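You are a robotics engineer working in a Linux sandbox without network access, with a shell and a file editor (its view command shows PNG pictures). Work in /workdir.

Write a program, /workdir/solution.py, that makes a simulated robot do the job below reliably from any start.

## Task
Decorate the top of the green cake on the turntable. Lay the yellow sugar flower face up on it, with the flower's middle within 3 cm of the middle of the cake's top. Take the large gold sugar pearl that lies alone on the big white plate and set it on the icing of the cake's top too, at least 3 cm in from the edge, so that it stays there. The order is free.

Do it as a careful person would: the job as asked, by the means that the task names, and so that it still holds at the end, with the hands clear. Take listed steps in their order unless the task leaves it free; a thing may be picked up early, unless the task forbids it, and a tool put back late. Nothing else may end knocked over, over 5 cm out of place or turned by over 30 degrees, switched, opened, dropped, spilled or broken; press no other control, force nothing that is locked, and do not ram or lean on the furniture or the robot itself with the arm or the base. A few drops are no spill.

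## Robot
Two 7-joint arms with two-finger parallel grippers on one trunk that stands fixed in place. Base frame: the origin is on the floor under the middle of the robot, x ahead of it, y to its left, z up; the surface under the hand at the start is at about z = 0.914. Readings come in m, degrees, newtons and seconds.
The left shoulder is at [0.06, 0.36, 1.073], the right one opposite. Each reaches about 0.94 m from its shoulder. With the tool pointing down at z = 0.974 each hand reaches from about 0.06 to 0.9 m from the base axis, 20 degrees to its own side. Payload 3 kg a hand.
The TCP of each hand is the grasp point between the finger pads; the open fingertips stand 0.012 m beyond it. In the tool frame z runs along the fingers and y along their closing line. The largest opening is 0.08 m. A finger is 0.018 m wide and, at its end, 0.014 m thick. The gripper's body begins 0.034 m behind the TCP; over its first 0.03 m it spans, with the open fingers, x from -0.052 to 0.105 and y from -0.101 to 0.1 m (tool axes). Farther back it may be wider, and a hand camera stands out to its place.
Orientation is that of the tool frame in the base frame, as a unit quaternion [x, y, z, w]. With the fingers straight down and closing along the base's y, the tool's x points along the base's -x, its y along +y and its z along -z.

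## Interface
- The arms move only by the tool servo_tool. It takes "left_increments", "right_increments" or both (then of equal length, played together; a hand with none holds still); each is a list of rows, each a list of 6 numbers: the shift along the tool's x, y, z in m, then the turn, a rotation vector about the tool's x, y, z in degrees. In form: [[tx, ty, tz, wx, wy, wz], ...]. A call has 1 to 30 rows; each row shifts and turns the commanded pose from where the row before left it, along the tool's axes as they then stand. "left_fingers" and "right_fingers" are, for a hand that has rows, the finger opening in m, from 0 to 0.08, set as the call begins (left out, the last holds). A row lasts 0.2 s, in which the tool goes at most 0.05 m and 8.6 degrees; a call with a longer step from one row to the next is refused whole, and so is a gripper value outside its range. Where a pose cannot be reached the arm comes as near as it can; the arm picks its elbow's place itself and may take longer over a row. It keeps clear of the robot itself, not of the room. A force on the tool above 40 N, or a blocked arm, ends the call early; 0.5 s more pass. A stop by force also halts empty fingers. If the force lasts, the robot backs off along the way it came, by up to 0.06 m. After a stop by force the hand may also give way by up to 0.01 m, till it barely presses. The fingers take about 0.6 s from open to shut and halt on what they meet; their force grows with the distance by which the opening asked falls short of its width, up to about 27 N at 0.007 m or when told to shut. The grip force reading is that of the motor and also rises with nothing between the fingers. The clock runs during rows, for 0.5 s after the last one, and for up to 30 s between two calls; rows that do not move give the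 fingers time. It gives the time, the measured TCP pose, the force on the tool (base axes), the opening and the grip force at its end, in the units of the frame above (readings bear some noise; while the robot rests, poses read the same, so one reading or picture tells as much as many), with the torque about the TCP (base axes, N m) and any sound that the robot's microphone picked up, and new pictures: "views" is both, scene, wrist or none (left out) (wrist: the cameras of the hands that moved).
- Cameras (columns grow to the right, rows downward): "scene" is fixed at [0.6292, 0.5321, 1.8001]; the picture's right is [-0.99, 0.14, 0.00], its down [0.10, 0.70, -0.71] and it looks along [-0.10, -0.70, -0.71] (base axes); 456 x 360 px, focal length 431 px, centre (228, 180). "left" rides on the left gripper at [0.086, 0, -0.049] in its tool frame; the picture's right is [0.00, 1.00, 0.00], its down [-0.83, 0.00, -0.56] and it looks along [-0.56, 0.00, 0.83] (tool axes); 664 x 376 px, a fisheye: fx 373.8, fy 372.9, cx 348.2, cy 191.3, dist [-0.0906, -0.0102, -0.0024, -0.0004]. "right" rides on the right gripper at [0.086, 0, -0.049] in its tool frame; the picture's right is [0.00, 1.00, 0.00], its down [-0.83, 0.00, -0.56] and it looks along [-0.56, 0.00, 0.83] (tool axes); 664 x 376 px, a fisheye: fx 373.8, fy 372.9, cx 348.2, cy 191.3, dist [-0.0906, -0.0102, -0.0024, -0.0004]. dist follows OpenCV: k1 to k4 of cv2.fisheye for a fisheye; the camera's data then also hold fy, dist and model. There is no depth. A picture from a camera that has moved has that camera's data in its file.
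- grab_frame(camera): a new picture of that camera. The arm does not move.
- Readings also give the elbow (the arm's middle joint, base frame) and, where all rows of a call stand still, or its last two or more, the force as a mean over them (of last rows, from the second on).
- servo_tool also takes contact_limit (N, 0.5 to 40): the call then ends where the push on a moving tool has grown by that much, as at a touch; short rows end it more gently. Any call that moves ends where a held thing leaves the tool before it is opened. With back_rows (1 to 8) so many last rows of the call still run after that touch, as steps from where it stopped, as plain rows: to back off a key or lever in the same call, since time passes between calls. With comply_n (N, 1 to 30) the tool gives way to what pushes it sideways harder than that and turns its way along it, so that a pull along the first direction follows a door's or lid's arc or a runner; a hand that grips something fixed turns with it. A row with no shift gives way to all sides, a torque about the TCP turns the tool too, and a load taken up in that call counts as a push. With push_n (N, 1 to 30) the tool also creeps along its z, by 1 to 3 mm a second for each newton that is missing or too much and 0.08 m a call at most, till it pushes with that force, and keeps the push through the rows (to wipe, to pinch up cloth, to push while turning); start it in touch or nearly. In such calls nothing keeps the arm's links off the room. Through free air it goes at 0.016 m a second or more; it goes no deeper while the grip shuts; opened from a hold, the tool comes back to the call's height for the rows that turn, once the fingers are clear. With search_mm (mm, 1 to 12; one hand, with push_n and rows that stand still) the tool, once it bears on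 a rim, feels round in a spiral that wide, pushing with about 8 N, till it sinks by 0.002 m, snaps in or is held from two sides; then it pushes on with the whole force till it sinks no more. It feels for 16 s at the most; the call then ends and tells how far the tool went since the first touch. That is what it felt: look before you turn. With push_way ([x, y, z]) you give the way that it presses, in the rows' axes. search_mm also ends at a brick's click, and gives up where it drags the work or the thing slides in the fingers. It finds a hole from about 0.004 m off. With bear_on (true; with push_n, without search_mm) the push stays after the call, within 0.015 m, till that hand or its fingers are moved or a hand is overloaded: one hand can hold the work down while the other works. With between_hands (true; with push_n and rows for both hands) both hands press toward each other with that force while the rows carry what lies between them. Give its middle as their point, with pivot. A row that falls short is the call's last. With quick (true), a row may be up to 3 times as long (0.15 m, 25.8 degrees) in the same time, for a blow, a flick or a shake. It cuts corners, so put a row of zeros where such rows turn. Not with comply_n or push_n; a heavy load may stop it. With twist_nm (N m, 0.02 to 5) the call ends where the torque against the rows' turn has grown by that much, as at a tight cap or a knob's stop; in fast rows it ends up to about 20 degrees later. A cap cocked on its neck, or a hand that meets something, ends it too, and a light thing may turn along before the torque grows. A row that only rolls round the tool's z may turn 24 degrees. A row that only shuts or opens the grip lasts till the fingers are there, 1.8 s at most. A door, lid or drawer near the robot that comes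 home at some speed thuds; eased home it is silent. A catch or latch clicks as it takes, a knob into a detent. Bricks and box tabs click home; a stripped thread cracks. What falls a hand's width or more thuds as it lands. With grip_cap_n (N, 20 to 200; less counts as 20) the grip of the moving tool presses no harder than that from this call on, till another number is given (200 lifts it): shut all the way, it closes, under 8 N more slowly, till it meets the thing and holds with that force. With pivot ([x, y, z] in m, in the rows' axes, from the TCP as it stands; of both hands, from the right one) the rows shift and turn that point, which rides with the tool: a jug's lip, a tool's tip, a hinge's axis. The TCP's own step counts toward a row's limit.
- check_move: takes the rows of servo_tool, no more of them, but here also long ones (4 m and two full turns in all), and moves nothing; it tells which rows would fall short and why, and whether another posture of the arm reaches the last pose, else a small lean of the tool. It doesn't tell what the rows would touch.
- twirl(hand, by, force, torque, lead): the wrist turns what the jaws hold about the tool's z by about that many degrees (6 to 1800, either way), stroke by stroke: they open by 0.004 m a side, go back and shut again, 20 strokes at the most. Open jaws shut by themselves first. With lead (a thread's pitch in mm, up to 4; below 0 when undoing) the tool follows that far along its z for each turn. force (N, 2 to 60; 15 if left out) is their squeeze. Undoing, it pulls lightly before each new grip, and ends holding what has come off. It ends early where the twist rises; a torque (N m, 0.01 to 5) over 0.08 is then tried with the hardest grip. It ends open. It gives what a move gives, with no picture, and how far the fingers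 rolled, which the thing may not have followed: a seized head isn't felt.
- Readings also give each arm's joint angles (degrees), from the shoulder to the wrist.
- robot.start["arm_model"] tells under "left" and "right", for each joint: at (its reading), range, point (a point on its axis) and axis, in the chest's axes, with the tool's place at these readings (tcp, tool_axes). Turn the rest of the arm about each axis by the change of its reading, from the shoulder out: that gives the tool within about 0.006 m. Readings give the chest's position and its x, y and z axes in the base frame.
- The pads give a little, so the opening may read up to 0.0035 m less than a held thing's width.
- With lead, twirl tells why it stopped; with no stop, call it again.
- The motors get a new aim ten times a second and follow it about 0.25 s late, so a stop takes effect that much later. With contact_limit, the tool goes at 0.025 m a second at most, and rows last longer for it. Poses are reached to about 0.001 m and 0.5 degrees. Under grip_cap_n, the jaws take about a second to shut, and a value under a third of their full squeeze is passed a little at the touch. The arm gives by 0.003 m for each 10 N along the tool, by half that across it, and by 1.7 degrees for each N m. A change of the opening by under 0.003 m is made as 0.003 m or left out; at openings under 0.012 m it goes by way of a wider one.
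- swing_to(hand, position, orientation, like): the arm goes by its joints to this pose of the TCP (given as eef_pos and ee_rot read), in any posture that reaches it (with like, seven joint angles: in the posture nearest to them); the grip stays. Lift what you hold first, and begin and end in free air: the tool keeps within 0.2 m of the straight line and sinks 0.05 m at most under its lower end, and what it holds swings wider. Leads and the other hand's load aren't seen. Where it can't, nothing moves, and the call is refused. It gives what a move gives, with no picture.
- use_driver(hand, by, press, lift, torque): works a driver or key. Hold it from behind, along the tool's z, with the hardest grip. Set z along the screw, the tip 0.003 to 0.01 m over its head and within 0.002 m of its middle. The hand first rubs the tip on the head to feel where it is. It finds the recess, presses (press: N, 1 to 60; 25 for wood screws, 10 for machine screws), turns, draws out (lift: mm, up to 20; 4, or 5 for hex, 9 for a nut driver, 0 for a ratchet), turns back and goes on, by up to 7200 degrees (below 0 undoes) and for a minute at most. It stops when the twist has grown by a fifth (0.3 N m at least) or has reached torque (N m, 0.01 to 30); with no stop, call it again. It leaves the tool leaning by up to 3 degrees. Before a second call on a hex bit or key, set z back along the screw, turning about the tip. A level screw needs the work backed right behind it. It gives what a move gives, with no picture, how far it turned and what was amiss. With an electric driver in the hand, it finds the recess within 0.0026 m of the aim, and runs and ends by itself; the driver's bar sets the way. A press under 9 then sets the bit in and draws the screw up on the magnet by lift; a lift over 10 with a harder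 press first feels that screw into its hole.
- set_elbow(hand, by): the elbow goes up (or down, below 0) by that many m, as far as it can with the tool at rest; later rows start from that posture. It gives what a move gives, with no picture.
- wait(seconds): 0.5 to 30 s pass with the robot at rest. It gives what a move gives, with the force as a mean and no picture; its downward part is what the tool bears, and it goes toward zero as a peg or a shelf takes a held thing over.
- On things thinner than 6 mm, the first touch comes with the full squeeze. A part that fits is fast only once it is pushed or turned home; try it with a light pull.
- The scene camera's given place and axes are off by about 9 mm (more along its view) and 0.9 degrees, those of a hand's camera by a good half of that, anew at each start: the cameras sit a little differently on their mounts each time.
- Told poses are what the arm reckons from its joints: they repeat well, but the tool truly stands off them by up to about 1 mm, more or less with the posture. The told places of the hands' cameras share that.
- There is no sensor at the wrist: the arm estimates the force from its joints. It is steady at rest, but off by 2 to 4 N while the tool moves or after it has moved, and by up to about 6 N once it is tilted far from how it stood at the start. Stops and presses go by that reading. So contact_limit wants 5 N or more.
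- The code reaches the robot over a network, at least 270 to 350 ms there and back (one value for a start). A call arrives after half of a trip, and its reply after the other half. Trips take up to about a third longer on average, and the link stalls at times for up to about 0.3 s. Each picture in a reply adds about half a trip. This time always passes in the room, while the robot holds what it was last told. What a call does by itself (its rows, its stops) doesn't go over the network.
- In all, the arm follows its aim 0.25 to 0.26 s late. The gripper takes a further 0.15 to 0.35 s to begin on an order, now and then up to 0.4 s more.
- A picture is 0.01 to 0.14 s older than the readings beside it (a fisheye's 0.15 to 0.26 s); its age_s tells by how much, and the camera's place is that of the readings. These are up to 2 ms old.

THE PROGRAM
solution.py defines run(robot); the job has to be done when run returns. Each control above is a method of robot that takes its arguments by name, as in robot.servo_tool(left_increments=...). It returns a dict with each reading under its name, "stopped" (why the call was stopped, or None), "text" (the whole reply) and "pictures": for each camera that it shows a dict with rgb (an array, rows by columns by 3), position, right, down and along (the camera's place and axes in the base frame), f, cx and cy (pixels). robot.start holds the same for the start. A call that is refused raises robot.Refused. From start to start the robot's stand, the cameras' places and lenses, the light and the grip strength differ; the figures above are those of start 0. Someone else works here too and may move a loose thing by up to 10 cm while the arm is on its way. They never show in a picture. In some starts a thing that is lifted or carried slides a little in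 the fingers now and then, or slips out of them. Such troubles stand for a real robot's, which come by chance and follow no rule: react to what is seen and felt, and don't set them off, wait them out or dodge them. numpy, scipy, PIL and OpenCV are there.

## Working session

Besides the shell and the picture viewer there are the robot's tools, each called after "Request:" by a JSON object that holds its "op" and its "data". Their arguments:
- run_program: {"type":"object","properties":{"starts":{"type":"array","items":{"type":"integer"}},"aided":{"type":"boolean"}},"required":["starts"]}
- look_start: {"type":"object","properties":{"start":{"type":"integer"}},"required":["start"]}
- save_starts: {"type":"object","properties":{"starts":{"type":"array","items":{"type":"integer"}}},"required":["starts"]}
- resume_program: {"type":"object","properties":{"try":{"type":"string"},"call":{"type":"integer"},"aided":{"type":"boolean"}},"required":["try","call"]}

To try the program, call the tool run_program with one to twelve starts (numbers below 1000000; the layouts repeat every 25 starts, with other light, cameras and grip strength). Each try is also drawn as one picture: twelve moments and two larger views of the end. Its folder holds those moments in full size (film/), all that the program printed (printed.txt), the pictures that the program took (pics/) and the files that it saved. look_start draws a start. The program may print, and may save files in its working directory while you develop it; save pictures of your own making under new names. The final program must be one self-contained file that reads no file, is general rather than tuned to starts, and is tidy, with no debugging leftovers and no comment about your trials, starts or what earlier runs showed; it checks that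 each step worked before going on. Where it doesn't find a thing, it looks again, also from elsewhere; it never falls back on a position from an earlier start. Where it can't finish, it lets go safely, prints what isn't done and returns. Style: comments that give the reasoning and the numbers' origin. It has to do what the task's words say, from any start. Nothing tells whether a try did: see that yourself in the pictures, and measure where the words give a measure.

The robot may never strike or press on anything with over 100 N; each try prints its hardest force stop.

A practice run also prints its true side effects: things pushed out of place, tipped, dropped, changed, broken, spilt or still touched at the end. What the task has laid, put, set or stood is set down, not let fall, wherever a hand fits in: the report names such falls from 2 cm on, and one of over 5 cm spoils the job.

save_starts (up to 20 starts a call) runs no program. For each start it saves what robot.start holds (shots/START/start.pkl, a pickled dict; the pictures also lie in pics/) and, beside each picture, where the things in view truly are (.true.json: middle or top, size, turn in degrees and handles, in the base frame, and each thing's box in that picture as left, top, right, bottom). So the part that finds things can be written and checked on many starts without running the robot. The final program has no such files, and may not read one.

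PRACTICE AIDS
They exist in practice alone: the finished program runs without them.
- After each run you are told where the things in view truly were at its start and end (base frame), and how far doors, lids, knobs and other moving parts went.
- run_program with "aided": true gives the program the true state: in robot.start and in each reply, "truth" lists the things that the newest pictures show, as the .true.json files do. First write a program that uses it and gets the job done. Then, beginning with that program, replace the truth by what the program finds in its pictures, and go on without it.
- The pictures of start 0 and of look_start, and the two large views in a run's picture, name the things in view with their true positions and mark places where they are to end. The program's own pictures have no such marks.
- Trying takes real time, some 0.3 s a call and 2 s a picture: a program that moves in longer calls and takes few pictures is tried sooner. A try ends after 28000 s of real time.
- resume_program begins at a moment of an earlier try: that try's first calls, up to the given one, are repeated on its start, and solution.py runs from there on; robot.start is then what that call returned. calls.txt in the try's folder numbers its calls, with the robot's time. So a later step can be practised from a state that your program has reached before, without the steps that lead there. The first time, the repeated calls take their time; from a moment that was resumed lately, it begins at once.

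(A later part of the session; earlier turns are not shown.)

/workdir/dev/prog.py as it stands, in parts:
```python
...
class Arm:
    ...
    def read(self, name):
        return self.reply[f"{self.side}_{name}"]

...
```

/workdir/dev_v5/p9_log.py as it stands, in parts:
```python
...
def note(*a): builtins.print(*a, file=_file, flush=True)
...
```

```bash
cd /workdir; cat dev/build.sh; wc -l dev/p*.py; cat dev/p1_head.py dev/p2_see.py
```

```text
#!/bin/sh
cd /workdir
cat dev/p1_head.py dev/p2_see.py dev/p3_move.py dev/p4_job.py > dev/prog.py
if [ "$1" = final ]; then cp dev/prog.py solution.py; else cat dev/prog.py dev/p9_log.py > solution.py; fi
python3 -c "import ast;ast.parse(open('solution.py').read())"
   117 dev/p1_head.py
   309 dev/p2_see.py
   221 dev/p3_move.py
   402 dev/p4_job.py
    41 dev/p9_log.py
  1049 dev/prog.py
  2139 total
"""Lay the yellow sugar flower and the large gold pearl on top of the green cake.

The right hand does the work, guided by its own camera; the left one stands aside.
1. The camera's seat on the hand is calibrated from several views of the pearl.
2. The cake's middle, radius and height are fitted to its outline.
3. Each decoration is found, pinched, carried in under the wall cupboard with the hand leaning
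   back, lowered until the icing is felt, let go, and then measured where it lies.
After any setback the hand is freed, and the step begins again with a new look.
Lengths are in m and angles in degrees, in the base frame unless a comment says otherwise.
"""
from dataclasses import dataclass

import cv2
import numpy as np
from scipy import ndimage
from scipy.optimize import least_squares
from scipy.spatial.transform import Rotation

# From the robot's description.
COUNTER_Z = 0.914
RIGHT_SHOULDER = (0.06, -0.36)
CAMERA_SEAT = np.array([0.086, 0.0, -0.049])                     # tool frame
CAMERA_AXES = Rotation.from_euler("y", -34.1, degrees=True).as_matrix() @ np.array(
    [[0.0, -1.0, 0.0], [1.0, 0.0, 0.0], [0.0, 0.0, 1.0]])         # columns: right, down, along
FINGER_HALF_WIDTH, FINGERTIP = 0.009, 0.012                      # along the tool's x and z
UP = np.array([0.0, 0.0, 1.0])

# Well over the counter's empty left end: out of the right arm's way and the scene camera's sight.
LEFT_HAND_REST = np.array([0.36, 0.66, 1.15])

# The cake's surroundings, measured in pictures against the middle of its top.
PLATTER_TOP = -0.151       # the turntable's platter, with the thin cake board on it
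PLATTER_OVERHANG = 0.058   # beyond the cake's side; the cake is not quite centred on it
CUPBOARD_FRONT = -0.016    # along x: the wall cupboard's doors reach past the cake's middle
CUPBOARD_BOTTOM = 0.187
HANDLES_FRONT = -0.06      # its handles stand out farther, ...
HANDLES_BOTTOM = 0.205
HANDLES_SIDE = -0.13       # ... from this far to the right of the cake's middle on

# Radius and height of what else stands near enough to meet the hand, measured likewise.
TURNTABLE_FOOT = (0.095, 0.03)
PAINT_BOWL = (0.05, 0.046)
PAINT = (0.033, 0.021)     # the orange paint's surface in that bowl
PLATE = (0.1, 0.02)
PLATE_WELL = 0.075         # the radius of the plate's flat inside


@dataclass(frozen=True)
class Decoration:
    name: str
    radius: float
    height: float
    seen_height: float    # of its visible outline, over what it lies on
    grip: float           # the finger opening to ask for
    pick_lean: float
    place_lean: float


# Sizes as measured. The jaws press with 20 N once the opening asked is 1 mm under a thing's width.
# The pearl bears that and sugar petals do not, so the flower, 0.032 across at its widest, is held
# from within that millimetre: with about 1 N, still 20 times its weight. At the place leans the
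# wrist clears the cupboard by about 0.025. The pick leans come as near to them as keeps the hand's
# camera 0.02 over the counter, so that the flower arrives almost level.
FLOWER = Decoration("flower", 0.016, 0.008, 0.006, 0.0314, 20.0, 27.0)
PEARL = Decoration("pearl", 0.007, 0.014, 0.007, 0.011, 14.0, 19.0)
ROLLED_LEAN = 33.0         # with the camera on top; the hand's body then still clears the pearl


class Setback(Exception):
    """A step did not work out; looking again and starting over may mend it."""


class NoRoom(Setback):
    """The hand does not fit in, or reach, where it should go."""


def norm(vector):
    return np.linalg.norm(vector, axis=-1)


def unit(vector):
    return vector / np.linalg.norm(vector, axis=-1, keepdims=True)


def heading(yaw):
    return np.array([np.cos(np.radians(yaw)), np.sin(np.radians(yaw)), 0.0])


def bearing(point):
    """The yaw at which the right arm points at a place."""
    x, y = point[:2] - RIGHT_SHOULDER
    return np.degrees(np.arctan2(y, x))


def attitude(yaw, lean, rolled=False):
    """Tool axes with the closing line level and the fingers tipped forward by `lean`.

    The camera hangs behind and under the hand; `rolled` by half a turn, it rides in front on top.
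    """
    angles = [yaw, 180.0 - lean, 180.0 * rolled]
    return Rotation.from_euler("ZYZ", angles, degrees=True).as_matrix()


def viewpoint(target, distance, yaw, lean, right=0.0, down=0.0):
    """Tool pose that shows `target` at these angles off the picture's centre."""
    axes = attitude(yaw, lean)
    sight = unit(np.array([np.tan(np.radians(right)), np.tan(np.radians(down)), 1.0]))
    return target - axes @ (distance * CAMERA_AXES @ sight + CAMERA_SEAT), axes


def meeting_point(origins, rays):
    """The point nearest to all rays, and its greatest distance from any of them."""
    across = [np.eye(3) - np.outer(ray, ray) for ray in rays]
    point = np.linalg.solve(sum(across), sum(a @ o for a, o in zip(across, origins)))
    return point, max(norm(a @ (point - o)) for a, o in zip(across, origins))


# ---------------------------------------------------------------- seeing

def white_of(picture):
    """A camera's colour cast: most of what it sees at the start is white counter and wall."""
    pixels = picture["rgb"].reshape(-1, 3).astype(np.float32)
    pixels = pixels[(pixels.min(axis=1) > 50) & (pixels.max(axis=1) < 248)]
    return np.median(pixels / pixels.mean(axis=1, keepdims=True), axis=0)


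class View:
    """One picture, white-balanced, with its camera's geometry.

    `seat_error` is the camera's offset on its mount: a shift and a rotation vector, in its axes.
    """

    def __init__(self, picture, white, seat_error=(0.0,) * 6):
        self.centre = np.array([picture["cx"], picture["cy"]])
        self.focal = np.array([picture["f"], picture.get("fy", picture["f"])])
        self.fisheye = picture["dist"] if picture.get("model") == "fisheye" else None
        self.told_origin = np.array(picture["position"], float)
        self.told_axes = np.column_stack([picture[k] for k in ("right", "down", "along")])
        self.origin = self.told_origin + self.told_axes @ seat_error[:3]
        self.axes = self.told_axes @ Rotation.from_rotvec(seat_error[3:]).as_matrix()
        rgb = cv2.GaussianBlur(picture["rgb"].astype(np.float32) / white, (0, 0), 0.7)
        red, green, blue = cv2.split(rgb)
        # Colour ratios do not change with shade; the 12 keeps the grain of dark pixels out.
        # Flower and pearl: warmth about 0.5, greenness -0.15. Icing: 0.3 and +0.18. White: 0, 0.
        self.light = (red + green) / 2
        self.warmth = (self.light - blue) / (self.light + 12)
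        self.greenness = (green - red) / (green + 12)

    def _bent(self, angle):
        return angle * np.polyval([*self.fisheye[::-1], 1.0], angle ** 2)

    def pixels(self, points):
        local = (points - self.origin) @ self.axes
        off_axis = np.maximum(norm(local[..., :2]), 1e-9)
        angle = np.minimum(np.arctan2(off_axis, local[..., 2]), 1.4)
        radius = np.tan(angle) if self.fisheye is None else self._bent(angle)
        return self.centre + self.focal * local[..., :2] * (radius / off_axis)[..., None]

    def rays(self, pixels):
        flat = (pixels - self.centre) / self.focal
        radius = np.maximum(norm(flat), 1e-9)
        angles = np.linspace(0.0, 1.4, 500)
        angle = np.interp(radius, np.tan(angles) if self.fisheye is None else self._bent(angles),
                          angles)
        sideways = flat * (np.sin(angle) / radius)[..., None]
        return np.concatenate([sideways, np.cos(angle)[..., None]], axis=-1) @ self.axes.T

    def on_level(self, rays, z):
        return self.origin + rays * ((z - self.origin[2]) / rays[..., 2])[..., None]

    def sample(self, image, points):
        """The image's values at a grid of points in space; NaN outside the picture."""
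        return cv2.remap(image, self.pixels(points).astype(np.float32), None, cv2.INTER_LINEAR,
                         borderValue=np.nan)

    def inside(self, pixels, margin):
        size = np.array(self.light.shape[::-1])
        return np.all((pixels >= margin) & (pixels < size - margin), axis=-1)

    def gold(self):
        """Yellow or gold, as against icing (greener) and orange paint or pink (redder)."""
        return (self.warmth > 0.17) & (self.greenness > -0.45) & (self.greenness < 0.06)

    def patches(self, mask):
        """The rows, columns and rays of each patch of six pixels or more in a mask."""
        labels, _ = ndimage.label(mask)
        for index, box in enumerate(ndimage.find_objects(labels), 1):
            rows, columns = np.nonzero(ndimage.binary_fill_holes(labels[box] == index))
            if len(rows) >= 6:
                rows, columns = rows + box[0].start, columns + box[1].start
                yield rows, columns, self.rays(np.column_stack([columns, rows]))

    def cake_outline(self):
        """Pixels along the edge of the largest green patch, or None if there is no large one."""
        green = ((self.greenness > 0.07) & (self.warmth > 0.1)).astype(np.uint8)
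        green = cv2.morphologyEx(green, cv2.MORPH_OPEN, np.ones((5, 5), np.uint8))
        contours, _ = cv2.findContours(green, cv2.RETR_EXTERNAL, cv2.CHAIN_APPROX_NONE)
        largest = max(contours, key=cv2.contourArea, default=None)
        if largest is None or cv2.contourArea(largest) < 1500:   # 0.2 wide at 2 m; no sponge is
            return None
        return largest[:, 0].astype(float)


@dataclass
class Cake:
    top: np.ndarray      # the middle of its top
    radius: float
    home: np.ndarray     # the same when first measured; turntable and cupboard are placed by it

    def support(self, view, ray):
        """Height of what a ray lands on: the cake's top, the platter or the counter."""
        for top, radius in ((self.top, self.radius),
                            (self.home + PLATTER_TOP * UP, self.radius + PLATTER_OVERHANG)):
            if view.origin[2] > top[2] and norm(view.on_level(ray, top[2]) - top) < radius:
                return top[2]
        return COUNTER_Z

    def off_middle(self, point):
        return norm(point[..., :2] - self.top[:2])

    def carries(self, point):
        return self.off_middle(point) < self.radius and point[2] > self.top[2] - 0.02


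def cake_tangents(view):
    """Outward normals of planes through a hand's camera that graze the cake's sides or top rim."""
    outline = view.cake_outline()
    if outline is None:
        return np.empty((0, 3))
    rays = view.rays(outline)
    # The fingers hide what lies over 17 degrees down the picture; 3 are spare for the mount.
    local = rays @ view.axes
    down = np.degrees(np.arctan2(local[:, 1], local[:, 2]))
    framed = view.inside(outline, 4)

    # Seen from the camera's level, upright planes are the left and right bounds of the outline.
    ahead = unit(rays.mean(axis=0) * [1, 1, 0])
    side = np.cross(ahead, UP)
    angles = np.radians(np.linspace(0, 180, 61))
    outward = np.outer(np.cos(angles), side) + np.outer(np.sin(angles), UP)
    extent = (rays / (rays @ ahead)[:, None]) @ outward.T
    touch = extent.argmax(axis=0)
    usable = framed[touch] & (down[touch] < 14)
    usable[[0, -1]] = framed[touch[[0, -1]]]   # any bit of an upright side will do for these
    return unit(outward - extent.max(axis=0)[:, None] * ahead)[usable]


def fit_cake(views, known=None):
    """The upright cylinder that all tangent planes touch; of a `known` one only the place.

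    Returns None if the pictures do not show enough of the cake, or nothing of that shape.
    """
    normals = [cake_tangents(view) for view in views]
    offsets = np.concatenate([n @ view.origin for n, view in zip(normals, views)])
    normals = np.vstack(normals)
    system = np.column_stack([normals, norm(normals[:, :2])])      # times (x, y, z, radius)
    if known:
        offsets = offsets - system[:, 2:] @ [known.top[2], known.radius]
        system = system[:, :2]
    if len(system) < system.shape[1] or np.linalg.svd(system, compute_uv=False)[-1] < 0.25:
        return None
    fit = least_squares(lambda p: system @ p - offsets,
                        np.linalg.lstsq(system, offsets, rcond=None)[0],
                        loss="soft_l1", f_scale=0.001)
    if np.median(np.abs(fit.fun)) > 0.002:
        return None
    if known:
        return Cake(np.r_[fit.x, known.top[2]], known.radius, known.home)
    return Cake(fit.x[:3], fit.x[3], fit.x[:3])


def half_axes(rays, distance):
    """A patch's short and long radius: for a disc, twice the standard deviation of its points."""
    return 2 * distance * np.sqrt(np.maximum(np.linalg.eigvalsh(np.cov(rays.T))[1:], 1e-12))


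def find_bowl(view):
    """Where the paint bowl stands, told by its paint (warmth 0.54, greenness -0.5), or None."""
    for _, _, rays in view.patches((view.warmth > 0.35) & (view.greenness < -0.38)):
        ray = unit(rays.mean(axis=0))
        if ray[2] < -0.5:
            place = view.on_level(ray, COUNTER_Z + PAINT[1])
            short, long = half_axes(rays, norm(place - view.origin)) / PAINT[0]
            if 0.85 < long < 1.2 and short > 0.45:
                return place
    return None


def spot(view, thing, cake):
    """Places where the picture may show the decoration, the likeliest first."""
    found = []
    for rows, columns, rays in view.patches(view.gold()):
        ray = unit(rays.mean(axis=0))
        if ray[2] > -0.25:
            continue
        place = view.on_level(ray, cake.support(view, ray) + thing.seen_height)
        # Farther off, the arm does not reach, or jars and dishes stand in the way.
        if norm(place[:2] - RIGHT_SHOULDER) > 0.9 or abs(place[1] - cake.top[1]) > 0.45:
            continue
        short, long = half_axes(rays, norm(place - view.origin)) / thing.radius
        # The flower looks flatter from the side; blur swells or wears down a far pearl.
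        if thing is FLOWER:
            fits = 0.75 < long < 1.3 and short > 0.55 * -ray[2] \
                and np.median(view.warmth[rows, columns]) > 0.36
        else:
            fits = 0.55 < long < 1.4 and short > 0.6 * long
        if fits and np.median(view.greenness[rows, columns]) > -0.25:   # a paint stain has -0.3
            crowding = neighbours(view, place, thing.radius).mean()
            found.append((abs(np.log(long)) + 3 * crowding, place))
    return [place for _, place in sorted(found, key=lambda entry: entry[0])]


def shows_gold(view, place, thing):
    """Whether much of the decoration is seen at a place close to the camera."""
    rays = view.rays(np.argwhere(view.gold())[:, ::-1])
    there = norm(np.cross(rays, place - view.origin)) < thing.radius + 0.004
    area = there.sum() * (norm(place - view.origin) / view.focal[0]) ** 2
    return area > 0.3 * 2 * thing.radius * thing.height   # of its side view


def polar_grid(centre, first, second, radii, count=90):
    angles = np.linspace(0, 2 * np.pi, count, endpoint=False)
    spokes = np.outer(np.cos(angles), first) + np.outer(np.sin(angles), second)
    return angles, centre + spokes[:, None, :] * radii[None, :, None]


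def neighbours(view, place, radius):
    """For every 10 degrees of yaw round a thing, whether something else lies within 0.03."""
    _, ring = polar_grid(place, heading(0), heading(90), np.linspace(0.007, 0.03, 8) + radius, 36)
    light, warmth = np.log(view.sample(view.light, ring) + 12), view.sample(view.warmth, ring)
    unseen = np.isnan(light).any(axis=1)
    if unseen.sum() > 24:
        return np.ones(36, bool)
    # Shadows fade by under 12 % in one such step of 3 mm; the edges of things are sharper.
    return (np.abs(warmth - np.nanmedian(warmth)) > 0.1).any(axis=1) \
        | (np.abs(np.diff(light, axis=1)) > 0.12).any(axis=1)


def edge_radii(view, grid, radii):
    """Along each spoke of a polar grid, where the middle's colour gives way to the ground's."""
    colour = np.dstack([view.sample(view.warmth, grid), view.sample(view.greenness, grid)])
    if np.isnan(colour[:, :len(radii) * 3 // 4]).any():
        return None
    ground = colour[:, -4:].mean(axis=1, keepdims=True)   # for each spoke: it may be patchy
    ground = np.where(np.isnan(ground), np.nanmedian(ground, axis=0), ground)
    contrast = np.median(colour[:, :len(radii) // 3], axis=(0, 1)) - ground
    share = np.nan_to_num(((colour - ground) * contrast).sum(axis=2)
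                          / np.maximum(norm(contrast), 0.16) ** 2)
    patches, _ = ndimage.label(share > 0.5)
    joined = np.isin(patches, patches[:, :len(radii) // 4]) & (patches > 0)
    last = np.minimum(len(radii) - 1 - joined[:, ::-1].argmax(axis=1), len(radii) - 2)
    inner, outer = (share[np.arange(len(last)), last + step] for step in (0, 1))
    return radii[last] + radii[1] * np.clip((inner - 0.5) / np.maximum(inner - outer, 1e-6), 0, 1)


@dataclass
class Sighting:
    view: View
    place: np.ndarray        # on the line of sight, at the assumed height
    radius: float            # as it looks at that distance
    petal_yaw: float = 0.0   # the direction of one of the flower's five petals

    @property
    def ray(self):
        return unit(self.place - self.view.origin)


def measure(view, thing, place):
    """Fit the outline of a decoration near `place`; None if it has not the right shape."""
    radii = np.linspace(0.0, 1.8 * thing.radius, 48)
    for _ in range(3):
        if thing is FLOWER:          # its outline lies level, a ball's faces the camera
            first, second = heading(0), heading(90)
        else:
            first = unit(np.cross(place - view.origin, view.axes[:, 1]))
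            second = unit(np.cross(place - view.origin, first))
        angles, grid = polar_grid(place, first, second, radii)
        edge = edge_radii(view, grid, radii)
        if edge is None:
            return None
        waves = np.column_stack([np.ones_like(angles)] + [
            wave(order * angles) for order in ((1, 5) if thing is FLOWER else (1,))
            for wave in (np.cos, np.sin)])
        fit = least_squares(lambda p: (waves @ p - edge) / thing.radius,
                            np.linalg.lstsq(waves, edge, rcond=None)[0],
                            loss="cauchy", f_scale=0.06, x_scale=0.001)
        middle = place + fit.x[1] * first + fit.x[2] * second
        place = view.on_level(unit(middle - view.origin), place[2])
    if np.median(np.abs(fit.fun)) > 0.1 or not 0.7 < fit.x[0] / thing.radius < 1.25:
        return None
    petal_yaw = np.degrees(np.arctan2(fit.x[4], fit.x[3])) / 5 if thing is FLOWER else 0.0
    return Sighting(view, place, fit.x[0], petal_yaw)


def face_up(sighting):
    """Whether the flower shows its heart, a shiny bead 0.006 wide; its back is plain yellow.

    Over the bead the warmth varies by 0.15 or more, or, where it mirrors the dark cupboard, the
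    logarithm of the light by 0.5. Over the back they vary by about 0.07 and 0.3.
    """
    view = sighting.view
    _, heart = polar_grid(sighting.place, heading(0), heading(90), np.linspace(0, 0.003, 7), 24)
    return np.ptp(view.sample(view.warmth, heart)) > 0.12 \
        or np.ptp(np.log(view.sample(view.light, heart) + 12)) > 0.45


def fit_seat(sightings):
    """The camera's offset on its mount that makes all sightings of one ball meet in a point.

    Returns the offset, the point and the greatest distance of a line of sight from it.
    """
    local = [s.ray @ s.view.axes for s in sightings]

    def misses(values):
        turn = Rotation.from_rotvec(values[3:6])
        return np.array([
            np.cross((values[6:] - s.view.told_origin) @ s.view.told_axes - values[:3],
                     turn.apply(ray)) for s, ray in zip(sightings, local)])

    # A line of sight is good to about 0.3 mm; the mount to 5 mm and 0.5 degrees, as described.
    usual = np.array([0.005] * 3 + [np.radians(0.5)] * 3)
    fit = least_squares(lambda v: np.r_[misses(v).ravel() / 0.0003, v[:6] / usual],
                        np.r_[np.zeros(6), sightings[0].place], x_scale=0.005)
    return fit.x[:6], fit.x[6:], norm(misses(fit.x)).max()
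```

```bash
cd /workdir; cat dev/p3_move.py
```

```text
# ---------------------------------------------------------------- moving

def box(xs, ys, zs):
    """Points that fill a block, less than 0.015 apart."""
    spans = [np.linspace(a, b, int((b - a) / 0.015) + 2) for a, b in (xs, ys, zs)]
    return np.stack(np.meshgrid(*spans), axis=-1).reshape(-1, 3)


# Points on the hand and wrist in the tool frame, from the description and a side view.
FINGERTIPS = box((-0.009, 0.009), (-0.04, 0.04), (0.004, FINGERTIP))
HAND = np.vstack([
    box((-0.009, 0.009), (-0.04, 0.04), (-0.034, -0.005)),    # the rest of the fingers
    box((-0.028, 0.028), (-0.102, 0.102), (-0.1, -0.036)),    # body
    box((-0.052, -0.03), (-0.04, 0.04), (-0.078, -0.04)),     # box on its front
    box((-0.04, 0.04), (-0.092, -0.04), (-0.155, -0.1)),      # bulge of the last link
    [[x, y, z] for y in (-0.012, 0.012)                       # corners of the camera
     for x, z in ((0.095, -0.044), (0.106, -0.064), (0.072, -0.058), (0.086, -0.079))],
    [0.046 * heading(yaw) - z * UP                            # wrist
     for yaw in range(0, 360, 20) for z in np.linspace(0.1, 0.29, 12)]])
STILL = [0.0] * 6


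def outside(*excesses):
    """Distance from a block, given by how far a point exceeds each of its bounds."""
    excesses = np.stack(excesses, axis=-1)
    return norm(np.maximum(excesses, 0)) + np.minimum(excesses.max(axis=-1), 0)


@dataclass
class Post:
    """An upright cylinder or ring that stands for a thing in the hand's way."""
    top: np.ndarray
    radius: float
    hollow: float = -np.inf

    def distance(self, points):
        off_axis = norm((points - self.top)[:, :2])
        return outside(off_axis - self.radius, self.hollow - off_axis, points[:, 2] - self.top[2])


def clearance(cake, posts, position, axes):
    """The hand's least distance from counter, wall cupboard, turntable, cake and posts.

    The fingertips count against the posts alone, since they are to touch what a thing lies on.
    """
    points = HAND @ axes.T + position
    x, y, z = (points - cake.home).T
    gaps = [points[:, 2] - COUNTER_Z,
            outside(CUPBOARD_FRONT - x, CUPBOARD_BOTTOM - z),
            outside(HANDLES_FRONT - x, HANDLES_BOTTOM - z, y - HANDLES_SIDE),
            outside(np.hypot(x, y) - cake.radius - PLATTER_OVERHANG,
                    z - PLATTER_TOP, PLATTER_TOP - 0.025 - z),
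            outside(np.hypot(x, y) - TURNTABLE_FOOT[0],
                    points[:, 2] - COUNTER_Z - TURNTABLE_FOOT[1]),
            Post(cake.top, cake.radius).distance(points)]
    points = np.vstack([points, FINGERTIPS @ axes.T + position])
    return np.concatenate(gaps + [post.distance(points) for post in posts]).min()


def turn_between(start, end):
    """The rotation vector from one attitude to another, in the axes of the first.

    The wrist cannot roll through a yaw of -100, so a wide turn may have to go the long way round.
    """
    turn = Rotation.from_matrix(start.T @ end).as_rotvec()
    first, last = ((np.degrees(np.arctan2(-axes[0, 1], axes[1, 1])) + 100) % 360
                   for axes in (start, end))
    if np.degrees(norm(turn)) > 135 and (start @ turn)[2] * (last - first) < 0:
        turn *= 1 - 2 * np.pi / norm(turn)
    return turn


def between(start, end, share):
    """The pose a share of the straight way from one pose to another."""
    turn = Rotation.from_rotvec(share * turn_between(start[1], end[1]))
    return start[0] + share * (end[0] - start[0]), start[1] @ turn.as_matrix()


@dataclass
class Load:
    """A decoration in the fingers."""
    thing: Decoration
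    middle: np.ndarray    # tool frame
    up: np.ndarray        # tool frame: the side that lay on top
    squeeze: float        # N
    origin: tuple         # the spot from which it was taken, and the tool's axes there

    def resting_position(self, spot, axes):
        """The TCP's place when the decoration's lowest point meets a surface at `spot`."""
        low = self.thing.height / 2
        if self.thing is FLOWER:
            low += self.thing.radius * norm(np.cross(axes @ self.up, UP))
        return spot + low * UP - axes @ self.middle


class Arm:
    """Straight moves of one hand, and its latest readings."""

    def __init__(self, robot, side):
        self.robot, self.side = robot, side
        self.reply = robot.start
        self.load = None

    def read(self, name):
        return self.reply[f"{self.side}_{name}"]

    @property
    def position(self):
        return np.array(self.read("eef_pos"))

    @property
    def axes(self):
        return Rotation.from_quat(self.read("ee_rot")).as_matrix()

    def _rows(self, position, axes, shares):
        """Rows that go these shares of the way from the present pose to the given one."""
        turn = turn_between(self.axes, axes)
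        shift = self.axes.T @ (position - self.position)
        done = np.cumsum(shares) - shares
        return [np.r_[Rotation.from_rotvec(-turn * before).apply(shift * share),
                      np.degrees(turn) * share].tolist() for before, share in zip(done, shares)]

    def _play(self, rows, opening=None, **options):
        options[f"{self.side}_increments"] = rows
        if opening is not None:
            options[f"{self.side}_fingers"] = float(opening)
        self.reply = self.robot.servo_tool(**options)

    def reaches(self, position, axes):
        rows = self._rows(position, axes, np.full(8, 1 / 8))
        reply = self.robot.check_move(**{f"{self.side}_increments": rows})
        return "fall short" not in reply["text"]

    def move(self, position, axes=None, speed=0.22, opening=None):
        """Go straight to a pose, at most `speed` m and 40 degrees a second, easing in and out."""
        axes = self.axes if axes is None else axes
        angle = np.degrees(norm(turn_between(self.axes, axes)))
        seconds = max(norm(position - self.position) / speed, angle / 40)
        count = max(int(np.ceil(seconds / 0.2)), 1)
        shares = np.ones(count) if count < 3 else np.r_[0.5, np.ones(count - 1), 0.5]
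        rows = self._rows(position, axes, shares / shares.sum())
        for first in range(0, len(rows), 30):
            self._play(rows[first:first + 30], opening)
            if self.reply["stopped"]:
                raise Setback(f"a move was cut short ({self.reply['stopped']})")
            # Empty fingers read up to 0.4 N, so only a clear squeeze can be seen to go.
            if self.load and self.load.squeeze > 2.5 and self.read("grasp_force") < 0.8:
                raise Setback(f"the grip on the {self.load.thing.name} has gone")
        if norm(position - self.position) > 0.01:
            raise Setback("the arm fell short of a pose")

    def approach(self, position, axes):
        """Go the last few cm at 0.02 a second, or until something is met. Returns what is left."""
        count = int(norm(position - self.position) / 0.004) + 1
        self._play(self._rows(position, axes, np.full(count, 1 / count)), contact_limit=5)
        return norm(position - self.position)

    def nudge(self, rise, opening=None):
        """A tiny step up or down, then rest. Returns the upward force, steady only at rest."""
        self._play([[*(self.axes.T @ UP * rise).tolist(), 0.0, 0.0, 0.0], STILL], opening)
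        return self.read("ft_force")[2]

    def touch_down(self, position, axes, soft):
        """Sink until a surface is felt, due with the TCP at `position`, give or take 0.004.

        On a hard surface steps of 0.7 mm add up to 2 N each, by the arm's give, and the readings
        scatter by 0.5 N. So the touch ends at about 3 N. The hand then rises until it just comes
        free, as fingertips that bear on the counter jam when they move. The `soft` cake gives by
        3 mm for a newton, too much to be felt surely; there the measured height ends it, too.
        """
        if self.approach(position + 0.0055 * UP, axes) > 0.006:
            raise Setback("the hand met something on its way down")
        if self.reply["stopped"]:
            self.nudge(0.004)
        forces = []
        while len(forces) < 3 or forces[-1] - np.median(forces[-7:-1]) < 1.8:
            if soft and self.position[2] < position[2] + 0.0005:
                note("touch", round(1000 * (self.position[2] - position[2]), 1), [0.0] + forces)
                return
            if self.position[2] < position[2] - 0.008 or len(forces) > 30:
                raise Setback("no surface was felt where it was due")
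            forces.append(self.nudge(-0.0007))
        note("touch", round(1000 * (self.position[2] - position[2]), 1), forces)
        free = self.position[2] + 0.0003
        for _ in range(6):
            self.nudge(0.0007)
            if self.position[2] > free:
                break

    def squeeze(self):
        """The grip force: 0.1 N when empty. Readings scatter by 0.3 N, hence the mean of four."""
        forces = []
        for _ in range(4):
            self._play([STILL])
            forces.append(self.read("grasp_force"))
        return np.mean(forces)

    def pinch(self, thing):
        """Close just far enough to hold the thing. Returns the squeeze; 0 if nothing is met.

        The jaws move in steps of about 1 mm and miss an opening by half of that. If they meet
        nothing, the thing is narrower than they read, so 0.6 mm under that reading is safe to ask
        for next. They make no change under 3 mm, so they come to it from a wider opening.
        """
        opening = thing.grip
        for _ in range(6):
            self._play([STILL], opening)
            squeeze = self.squeeze()
            note("pinch", thing.name, opening, [squeeze] * 4, self.read("width"))
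            if squeeze > 0.3:
                return squeeze
            opening = min(opening - 0.0002, self.read("width") - 0.0006)
            self._play([STILL], opening + 0.008)
        return 0.0

    def let_go(self, opening):
        self.load = None
        self.nudge(0.0007, opening)   # so that the fingertips do not scrape
        self._play([STILL])
```

```bash
cd /workdir; cat dev/p4_job.py; cat dev/p9_log.py; cat /tmp/drop.py
```

```text
# ---------------------------------------------------------------- the job

def grasp_position(spot, axes):
    """The fingertips' lowest edge on the surface, the pads beside a thing that lies at `spot`.

    That is the deepest hold there is on such low things. It is centred a few mm in from that edge.
    """
    low_side = -np.sign(axes[2, 0])
    edge = axes @ [low_side * FINGER_HALF_WIDTH, 0.0, FINGERTIP]
    hold = edge - axes @ [low_side * 0.006, 0.0, 0.004]
    return spot - [hold[0], hold[1], edge[2]]


class Decorator:
    def __init__(self, robot):
        self.robot = robot
        self.arm = Arm(robot, "right")
        self.whites = {name: white_of(p) for name, p in robot.start["pictures"].items()}
        self.seat_errors = {name: np.zeros(6) for name in self.whites}
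        self.cake = None
        self.posts = {}           # what the hand has to clear, by name
        self.last_seen = {}       # decoration -> where it was last seen, or lost
        self.failed_grasps = []   # poses

    # Getting about

    def room(self, position, axes):
        return clearance(self.cake, self.posts.values(), position, axes)

    def go(self, position, axes, opening=None):
        """Travel to a pose: straight if that is clear, else by way of the room before the cake."""
        def drawn_back(pose):
            x, y, z = pose[0]
            return np.array([min(x, self.cake.top[0] - 0.27), y, max(z, COUNTER_Z + 0.09)]), pose[1]

        start, end = (self.arm.position, self.arm.axes), (position, axes)
        wanted = min(0.025, self.room(*start) - 0.003, self.room(*end) - 0.003)
        for stops in ([], [drawn_back(start)], [drawn_back(end)],
                      [drawn_back(start), drawn_back(end)]):
            route = [start, *stops, end]
            if all(self.room(*between(a, b, share)) > wanted
                   for a, b in zip(route, route[1:]) for share in np.linspace(0, 1, 25)):
                for pose in route[1:]:
                    self.arm.move(*pose, speed=0.15 if self.arm.load else 0.22, opening=opening)
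                return
        raise NoRoom("there is no clear way past the cake")

    def back_off(self, distance):
        """Draw the hand back along its fingers, as far as that keeps it off everything."""
        position, axes = self.arm.position, self.arm.axes
        wanted = min(0.015, self.room(position, axes) - 0.002)
        for back in distance * np.array([1.0, 0.6, 0.3]):
            if self.room(position - back * axes[:, 2], axes) > wanted:
                self.arm.move(position - back * axes[:, 2], speed=max(distance, 0.04))
                return

    def look(self, camera="right"):
        picture = self.robot.grab_frame(camera=camera)["pictures"][camera]
        return View(picture, self.whites[camera], self.seat_errors[camera])

    def look_at(self, target, distance, yaw, lean, right=0.0, down=0.0):
        """A picture from this viewpoint, or from the nearest to it that has room for the hand."""
        for farther in (0.0, 0.04, 0.08, 0.15):
            for turn, tip in ((0, 0), (0, 12), (-25, 0), (-25, 12), (-45, 12), (25, 12), (-25, 25)):
                pose = viewpoint(target, distance + farther, yaw + turn, lean + tip, right, down)
                if self.room(*pose) > 0.025 and self.arm.reaches(*pose):
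                    self.go(*pose)
                    return self.look()
        raise NoRoom("there is no room for a look")

    def view_cake(self):
        """The whole top, from as steeply as the cupboard lets the hand."""
        return self.look_at(self.cake.top, 0.27, 0, 22)

    # Finding things

    def locate_cake(self):
        """A first idea of the cake, good to 0.03, from where the cameras see most green."""
        views = [View(p, self.whites[name]) for name, p in self.robot.start["pictures"].items()]
        for yaw in (0, 35, -35, None):
            seen = [(view.origin, unit(view.rays(outline).mean(axis=0))) for view in views
                    if (outline := view.cake_outline()) is not None]
            if len(seen) > 1:
                middle, miss = meeting_point(*zip(*seen))
                if miss < 0.06:
                    top = middle + 0.09 * UP   # what shows is mostly its side
                    self.cake = Cake(top, 0.1, top)
                    return
            if yaw is not None:
                self.arm.move(self.arm.position, attitude(yaw, 30))
                views = [self.look(name) for name in self.whites]
        raise Setback("the cake is not to be seen")

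    def measure_cake(self):
        """One view from the level of its top gives the height, one from above the distance."""
        views = [self.look_at(self.cake.top, 0.29, 0, 48, 0, 5), self.view_cake()]
        cake = fit_cake(views)
        if cake is None:
            views.append(self.look_at(self.cake.top, 0.36, 20, 35))
            cake = fit_cake(views)
        if cake is None or not 0.06 < cake.radius < 0.15:
            raise Setback("the cake's outline is not clear")
        self.cake = cake
        note("cake", self.cake)

    def wide_views(self, thing):
        """Ever more views in which to search: where it last was, the counter, the cake's top."""
        last = self.last_seen.get(thing)
        x, y, _ = self.cake.top
        if last is not None and self.cake.carries(last):
            yield self.view_cake()
        # A view from 0.4 takes in about 0.7 by 0.35 of the counter.
        middles = [(x - 0.27, y + 0.15, 0), (x - 0.27, y - 0.2, 0), (x - 0.27, y + 0.35, 0),
                   (x - 0.02, y + 0.25, 15), (x - 0.02, y - 0.25, 15), (x - 0.08, y, 30)]
        if last is not None and last[0] < x - 0.15:
            middles.insert(0, (*last[:2], 0))
        for *middle, lean in middles:
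            try:
                view = self.look_at(np.array([*middle, COUNTER_Z]), 0.4, 0, lean, 0, -5)
            except NoRoom:
                continue
            if (bowl := find_bowl(view)) is not None:
                self.posts["bowl"] = Post(np.r_[bowl[:2], COUNTER_Z + PAINT_BOWL[1]], PAINT_BOWL[0])
            yield view
        yield self.view_cake()
        yield self.look("left")
        yield self.look("scene")

    def sight(self, view, thing, expected, within):
        """The decoration's outline, if the picture shows it that near to the expected place."""
        for place in spot(view, thing, self.cake):
            if norm((place - expected)[:2]) < within + 0.015:
                if abs(place[2] - expected[2]) < 0.02:
                    place = view.on_level(unit(place - view.origin), expected[2])
                sighting = measure(view, thing, place)
                if sighting:
                    self.last_seen[thing] = sighting.place
                    return sighting
        return None

    def inspect(self, thing, place):
        """A close sighting at or near a place, or None; it may have been moved by 0.1 since."""
        for _ in range(3):
            on_cake = self.cake.carries(place)
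            try:
                view = self.view_cake() if on_cake else self.look_at(place, 0.2, bearing(place), 0)
            except NoRoom:
                return None
            sighting = self.sight(view, thing, place, 0.12)
            if sighting is None or on_cake or norm(sighting.place - place) < 0.04:
                return sighting
            place = sighting.place
        return None

    def find(self, thing):
        """A close sighting of the decoration; a pearl hemmed in on the counter is in a dishful."""
        tried = []
        for view in self.wide_views(thing):
            for place in spot(view, thing, self.cake)[:2]:
                in_dish = thing is PEARL and place[2] < COUNTER_Z + 0.05 \
                    and neighbours(view, place, thing.radius).mean() > 0.8
                if in_dish or any(norm(place - other) < 0.015 for other in tried):
                    continue
                tried.append(place)
                sighting = self.inspect(thing, place)
                if sighting:
                    return sighting
        raise Setback(f"the {thing.name} is not to be seen")

    def calibrate(self):
        """Find how the camera sits on the hand; a ball's middle is the same from all sides."""
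        sightings = [self.find(PEARL)]
        place = sightings[0].place
        # White on white, the plate is hard to outline; it is taken to be round the pearl.
        self.posts.setdefault(
            "plate", Post(np.r_[place[:2], COUNTER_Z + PLATE[1]], PLATE[0], PLATE_WELL))
        for distance, turn, lean, right, down in ((0.15, 45, 18, -25, 0), (0.14, 0, -10, 0, -15),
                                                  (0.15, -55, 18, 25, 0), (0.22, -20, 28, 0, -15)):
            view = self.look_at(place, distance, bearing(place) + turn, lean, right, down)
            sightings.append(self.sight(view, PEARL, place, 0.03))
            if sightings[-1] is None:
                raise Setback("the pearl is no longer where it was")
        seat_error, self.last_seen[PEARL], miss = fit_seat(sightings)
        note("seat", seat_error[:3] * 1000, np.degrees(seat_error[3:]), self.last_seen[PEARL], miss)
        if miss > 0.001:
            raise Setback("the views of the pearl do not agree")
        self.seat_errors["right"] = seat_error

    # Picking and placing

    def grasp_options(self, thing, sighting):
        """Attitudes for a pick, with costs: the less usual or the more in the way, the higher."""
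        on_cake = self.cake.carries(sighting.place)
        usual_yaw = 0.0 if on_cake else bearing(sighting.place) - 10
        usual_lean = thing.place_lean if on_cake else thing.pick_lean
        turns = 18.0 * np.arange(-5, 6)
        if thing is FLOWER:   # along a petal it is widest, so an error of yaw only eases the pinch
            turns = (sighting.petal_yaw - 90 - usual_yaw + 18) % 36 - 18 + 36 * np.arange(-3, 4)
        blocked = neighbours(sighting.view, sighting.place, thing.radius)
        for turn in turns:
            yaw = usual_yaw + turn
            under_fingers = (round(yaw / 10) + np.array([8, 9, 10, 26, 27, 28])) % 36
            cost = abs(turn) / 30 + blocked[under_fingers].sum()
            for tip in (0, -6, -12, 6, 15, 25):
                yield cost + abs(tip) / 5, attitude(yaw, usual_lean + tip)
            # Far in under the cupboard the hand has to lean more than the camera under it allows.
            if on_cake and abs(yaw) < 40:
                for lean in (ROLLED_LEAN, 38, 43):
                    yield cost + lean / 20, attitude(yaw, lean, rolled=True)

    def best_grasp(self, thing, sighting):
        """The cheapest pose for a pick that has room for the hand on its way in."""
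        spot = sighting.place - thing.seen_height * UP
        roomy = []
        for cost, axes in self.grasp_options(thing, sighting):
            position = grasp_position(spot, axes)
            room = min(self.room(position - back * axes[:, 2], axes) for back in (0, 0.02, 0.04))
            failures = sum(norm(position - other) < 0.02 and norm(turn_between(axes, tried)) < 0.2
                           for other, tried in self.failed_grasps)
            if room > 0.004:
                roomy.append((cost + max(0.015 - room, 0) / 0.0015 + 3 * failures, position, axes))
        for _, position, axes in sorted(roomy, key=lambda option: option[0])[:8]:
            if self.arm.reaches(position, axes):
                return position, axes
        raise NoRoom(f"the hand cannot get at the {thing.name}")

    def pick(self, thing, far):
        """Take up the decoration that a close view showed."""
        arm, on_cake = self.arm, self.cake.carries(far.place)
        position, axes = self.best_grasp(thing, far)
        self.go(position - 0.04 * axes[:, 2], axes, 2 * thing.radius + 0.02)   # 0.01 to spare

        # A second line of sight gives its height, and shows whether it has been moved.
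        view, near, place = self.look(), far, far.place
        if unit(place - view.origin)[2] < -0.3:   # else it is seen edge on
            near = self.sight(view, thing, far.place, 0.012)
            if near is None:
                raise Setback(f"the {thing.name} is no longer where it was")
            place, miss = meeting_point([far.view.origin, view.origin], [far.ray, near.ray])
            note(thing.name, "far", far.place, round(far.radius, 4), "near", near.place, round(near.radius, 4), "tri", place, round(miss, 4), Rotation.from_matrix(axes).as_euler("ZYZ", degrees=True).round())
            if on_cake:   # its height is known there, and both lines may run much the same way
                place = near.place
            elif miss > 0.002 or not -0.008 < place[2] - far.place[2] < 0.025:
                raise Setback(f"the views of the {thing.name} do not agree")
        if thing is FLOWER and not (face_up(far) or face_up(near)):
            raise Setback("the flower lies face down, where the fingers would crush it")

        spot = place - thing.seen_height * UP
        position = grasp_position(spot, axes)
        self.failed_grasps.append((position, axes))
        arm.touch_down(position, axes, soft=on_cake)
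        spot[2] += arm.position[2] - position[2]
        middle = spot + thing.height / 2 * UP
        squeeze = shows_gold(self.look(), middle, thing) and arm.pinch(thing)
        if not squeeze:
            raise Setback(f"the fingers missed the {thing.name}")
        self.failed_grasps.pop()
        arm.load = Load(thing, arm.axes.T @ (middle - arm.position), arm.axes.T @ UP, squeeze,
                        (spot, axes))
        self.back_off(0.06)

    def holds(self, view):
        """Whether the load is seen between the fingers, or else clearly felt there."""
        arm = self.arm
        return shows_gold(view, arm.position + arm.axes @ arm.load.middle, arm.load.thing) \
            or arm.squeeze() > 0.7

    def lay_down(self, spot, axes):
        """Lower the load from just over a spot until it bears, let go and draw the hand away."""
        thing, on_cake = self.arm.load.thing, self.cake.carries(spot)
        self.arm.touch_down(self.arm.load.resting_position(spot, axes), axes, soft=on_cake)
        self.arm.let_go(2 * thing.radius + 0.012)
        self.last_seen[thing] = spot + thing.seen_height * UP
        self.back_off(0.025 if on_cake else 0.06)

    def goal(self, thing):
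        """The spot on the icing for a decoration, out of the other one's way.

        Each is put toward the front, by about half of what the task allows for the flower and
        0.046 in from the edge for the pearl, as the wrist gains room under the cupboard by that.
        The pearl goes to one side, where the fingers with the flower do not pass over it.
        """
        if thing is FLOWER:
            other, shifts = PEARL, [0.013 * heading(yaw) for yaw in (200, 160)]
        else:
            other, shifts = FLOWER, [(self.cake.radius - 0.046) * heading(y) for y in (135, 225)]
        taken = self.last_seen.get(other, np.zeros(3))
        return max((self.cake.top + shift for shift in shifts),
                   key=lambda spot: min(norm(spot - taken), 0.06))

    def carry_to_cake(self):
        """Rise on the spot, so that a fall ends near where it lay; then cross to the cake."""
        arm, thing = self.arm, self.arm.load.thing
        rolled = arm.axes[2, 0] > 0
        axes = attitude(0, ROLLED_LEAN if rolled else thing.place_lean, rolled)
        height = max(arm.position[2], self.cake.top[2] + 0.02)
        self.go(np.array([*arm.position[:2], height]), arm.axes)
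        for _ in range(3):
            self.go(self.cake.top + [-0.2, 0, 0.04], axes)
            view = self.look()
            if not self.holds(view):
                raise Setback(f"the {thing.name} is not between the fingers")
            # With the fingers in the picture this fit is good to 0.007 only: it tells of a move.
            cake = fit_cake([view], self.cake)
            note("recheck", cake)
            if cake is None or self.cake.off_middle(cake.top) < 0.015:
                break
            self.cake = cake
        spot = self.goal(thing)
        position = arm.load.resting_position(spot, axes) + 0.018 * UP
        note("room", self.room(position, axes), self.room(position - 0.018 * UP, axes))
        if self.room(position, axes) < 0.005:
            raise NoRoom("the hand does not fit in over the cake")
        arm.move(position, axes, speed=0.08)
        self.lay_down(spot, axes)

    def in_place(self, thing, sighting):
        """Whether a sighting meets the task, with 0.006 to spare for the camera's error."""
        if sighting is None or not self.cake.carries(sighting.place):
            return False
        off = self.cake.off_middle(sighting.place)
        note("in_place", thing.name, sighting.place, round(off, 4), round(sighting.radius, 4))
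        if thing is FLOWER:
            return off < 0.03 - 0.006 and face_up(sighting)
        return off < self.cake.radius - 0.03 - 0.006

    def on_cake(self, view, thing):
        return self.sight(view, thing, self.cake.top + thing.seen_height * UP, self.cake.radius)

    def bring(self, thing):
        self.posts.pop(thing.name, None)
        for other, place in self.last_seen.items():
            if other is not thing and self.cake.carries(place):
                self.posts[other.name] = Post(place + other.height / 2 * UP, other.radius)
        sighting = self.find(thing)
        if self.in_place(thing, sighting):
            return
        self.pick(thing, sighting)
        self.carry_to_cake()
        if not self.in_place(thing, self.on_cake(self.view_cake(), thing)):
            raise Setback(f"the {thing.name} does not lie as it should")

    # Keeping at it

    def free_hand(self):
        """Empty the hand without dropping anything: a load goes back to where it was taken."""
        arm = self.arm
        if arm.load and not self.holds(self.look()):
            self.last_seen[arm.load.thing], arm.load = arm.position, None
            self.robot.wait(seconds=3)   # for it to come to rest
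        if arm.load:
            spot, axes = arm.load.origin
            self.back_off(0.04)          # it may be pressing on something
            self.go(arm.load.resting_position(spot, axes) + 0.018 * UP, axes)
            self.lay_down(spot, axes)
        else:
            arm.let_go(max(arm.read("width"), 0.04))
            self.back_off(0.05)

    def persist(self, step, *arguments, attempts=4):
        """Repeat a step until it works. Returns whether it did."""
        for attempt in range(attempts + 1):
            try:
                if attempt and self.cake:
                    self.free_hand()
                if attempt < attempts:
                    step(*arguments)
                    return True
            except (Setback, self.robot.Refused) as setback:
                print(f"Setback: {setback}.")
        return False

    def decorate(self):
        """Returns the decorations that are not in their places at the end."""
        order = [PEARL, FLOWER]   # the flower's place is the narrower, so nothing should follow it
        undone, rest = list(order), (self.arm.position, self.arm.axes)
        if not (self.persist(self.locate_cake, attempts=1)
                and self.persist(Arm(self.robot, "left").move, LEFT_HAND_REST)
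                and self.persist(self.calibrate) and self.persist(self.measure_cake)):
            return undone

        def check():
            self.robot.wait(seconds=2)   # a pearl that rolls will have moved by then
            view = self.view_cake()
            undone[:] = [t for t in order if not self.in_place(t, self.on_cake(view, t))]

        for attempts in (6, 4, 2):       # later rounds mend what has been disturbed meanwhile
            for thing in undone:
                self.persist(self.bring, thing, attempts=attempts)
            self.persist(check)
            if not undone:
                break
        self.persist(self.go, *rest)
        return undone


def run(robot):
    undone = Decorator(robot).decorate()
    for thing in undone:
        print(f"Not done: the {thing.name} is not in its place on the cake.")
    if not undone:
        print("Done: the flower and the pearl lie on the cake.")


# ---- development logging only
import pickle, builtins
np.set_printoptions(precision=4, suppress=True)
_run = run
TRUE = {}
_file = open('log.txt', 'w')
def note(*a): builtins.print(*a, file=_file, flush=True)
def print(*a): note(*a); builtins.print(*a)
class _Spy:
    def __init__(s, robot):
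        s._r = robot; s.start = robot.start; s.Refused = robot.Refused; s.log = []; s.last = robot.start; s.seen = {}; s.n = 0
        s._truth(robot.start)
    def _truth(s, r):
        for t in r.get('truth') or []:
            if t['name'] in ('yellow sugar flower', 'large gold pearl', 'cake top'):
                v = (t.get('centre', t.get('top')), t['yaw'], t.get('tilt'))
                if s.seen.get(t['name']) != v: note('   TRUTH', t['name'], v)
                s.seen[t['name']] = v; TRUE[t['name']] = t
    def __getattr__(s, name):
        f = getattr(s._r, name)
        def call(**kw):
            r = f(**kw); s.n += 1
            if name == 'grab_frame':
                c = kw['camera']
                s.log.append((f'call {s.n}', c, r['pictures'][c], {k: v for k, v in s.last.items() if k not in ('pictures', 'arm_model')}, r.get('truth')))
                note('   pic', len(s.log) - 1, c); s._truth(r)
            elif name == 'check_move':
                if 'short' in r['text']: note('   CHECK', r['text'][:200])
            elif 'right_eef_pos' in r:
                s.last = r
                h = 'left' if 'left_increments' in kw or kw.get('hand') == 'left' else 'right'
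                extra = [l[:70] for l in r['text'].split('\n') if not l.startswith(('left', 'right', 'chest', 'clock'))]
                note(f"   .{s.n} {h[0]} t={r['clock']} {r[h+'_eef_pos']} F={r[h+'_ft_force']} w={r[h+'_width']} g={r[h+'_grasp_force']}", kw.get(h+'_fingers', ''), extra or '', np.round(r[h+'_joint angles']).astype(int) if len(kw.get(h+'_increments', [])) > 4 else '')
            return r
        return call
def run(robot):
    spy = _Spy(robot)
    try: _run(spy)
    finally: pickle.dump(spy.log, open('log.pkl', 'wb'))

DROPS=3; WHO=FLOWER
_st=dict(n=0,stage=None,k=0)
_rng=np.random.default_rng()
_cc=Decorator.carry_to_cake
def _carry(self):
    _st['k']=0; _st['stage']=None
    if self.right.load.thing is WHO and _st['n']<DROPS: _st['stage']=_rng.choice([1,1,2,2,3]); _st['n']+=1
    try: _cc(self)
    finally: _st['stage']=None
Decorator.carry_to_cake=_carry
_mv=Arm.move
def _move(self,position,axes=None,speed=0.22,opening=None):
    _st['k']+=1
    if _st['stage']==_st['k']:
        _st['stage']=None; axes=self.axes if axes is None else axes
        u=_rng.uniform(0.1,0.8); p,a=between((self.position,self.axes),(position,axes),u)
        note('DROP',_st['k'],p)
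        _mv(self,p,a,speed); g=self.load.thing.grip
        try: _mv(self,position,axes,speed,g+0.004)
        finally: self._play([STILL],g)
        return
    _mv(self,position,axes,speed,opening)
Arm.move=_move
```

```bash
cd /workdir; cat > dev/build.sh <<'E'
#!/bin/sh
cd /workdir
cat dev/p1_head.py dev/p2_see.py dev/p3_move.py dev/p4_job.py > dev/prog.py
if [ "$1" = final ]; then grep -v '^ *note(' dev/prog.py > solution.py; else cat dev/prog.py dev/p9_log.py > solution.py; fi
python3 -c "import ast;ast.parse(open('solution.py').read())"
E
sh dev/build.sh final; grep -n "note" solution.py; awk 'length>100' solution.py; wc -l solution.py; python3 -m pyflakes solution.py 2>&1 | head; cp solution.py final_v1.py
```

```text
1040 solution.py
python3.13: No module named pyflakes
```

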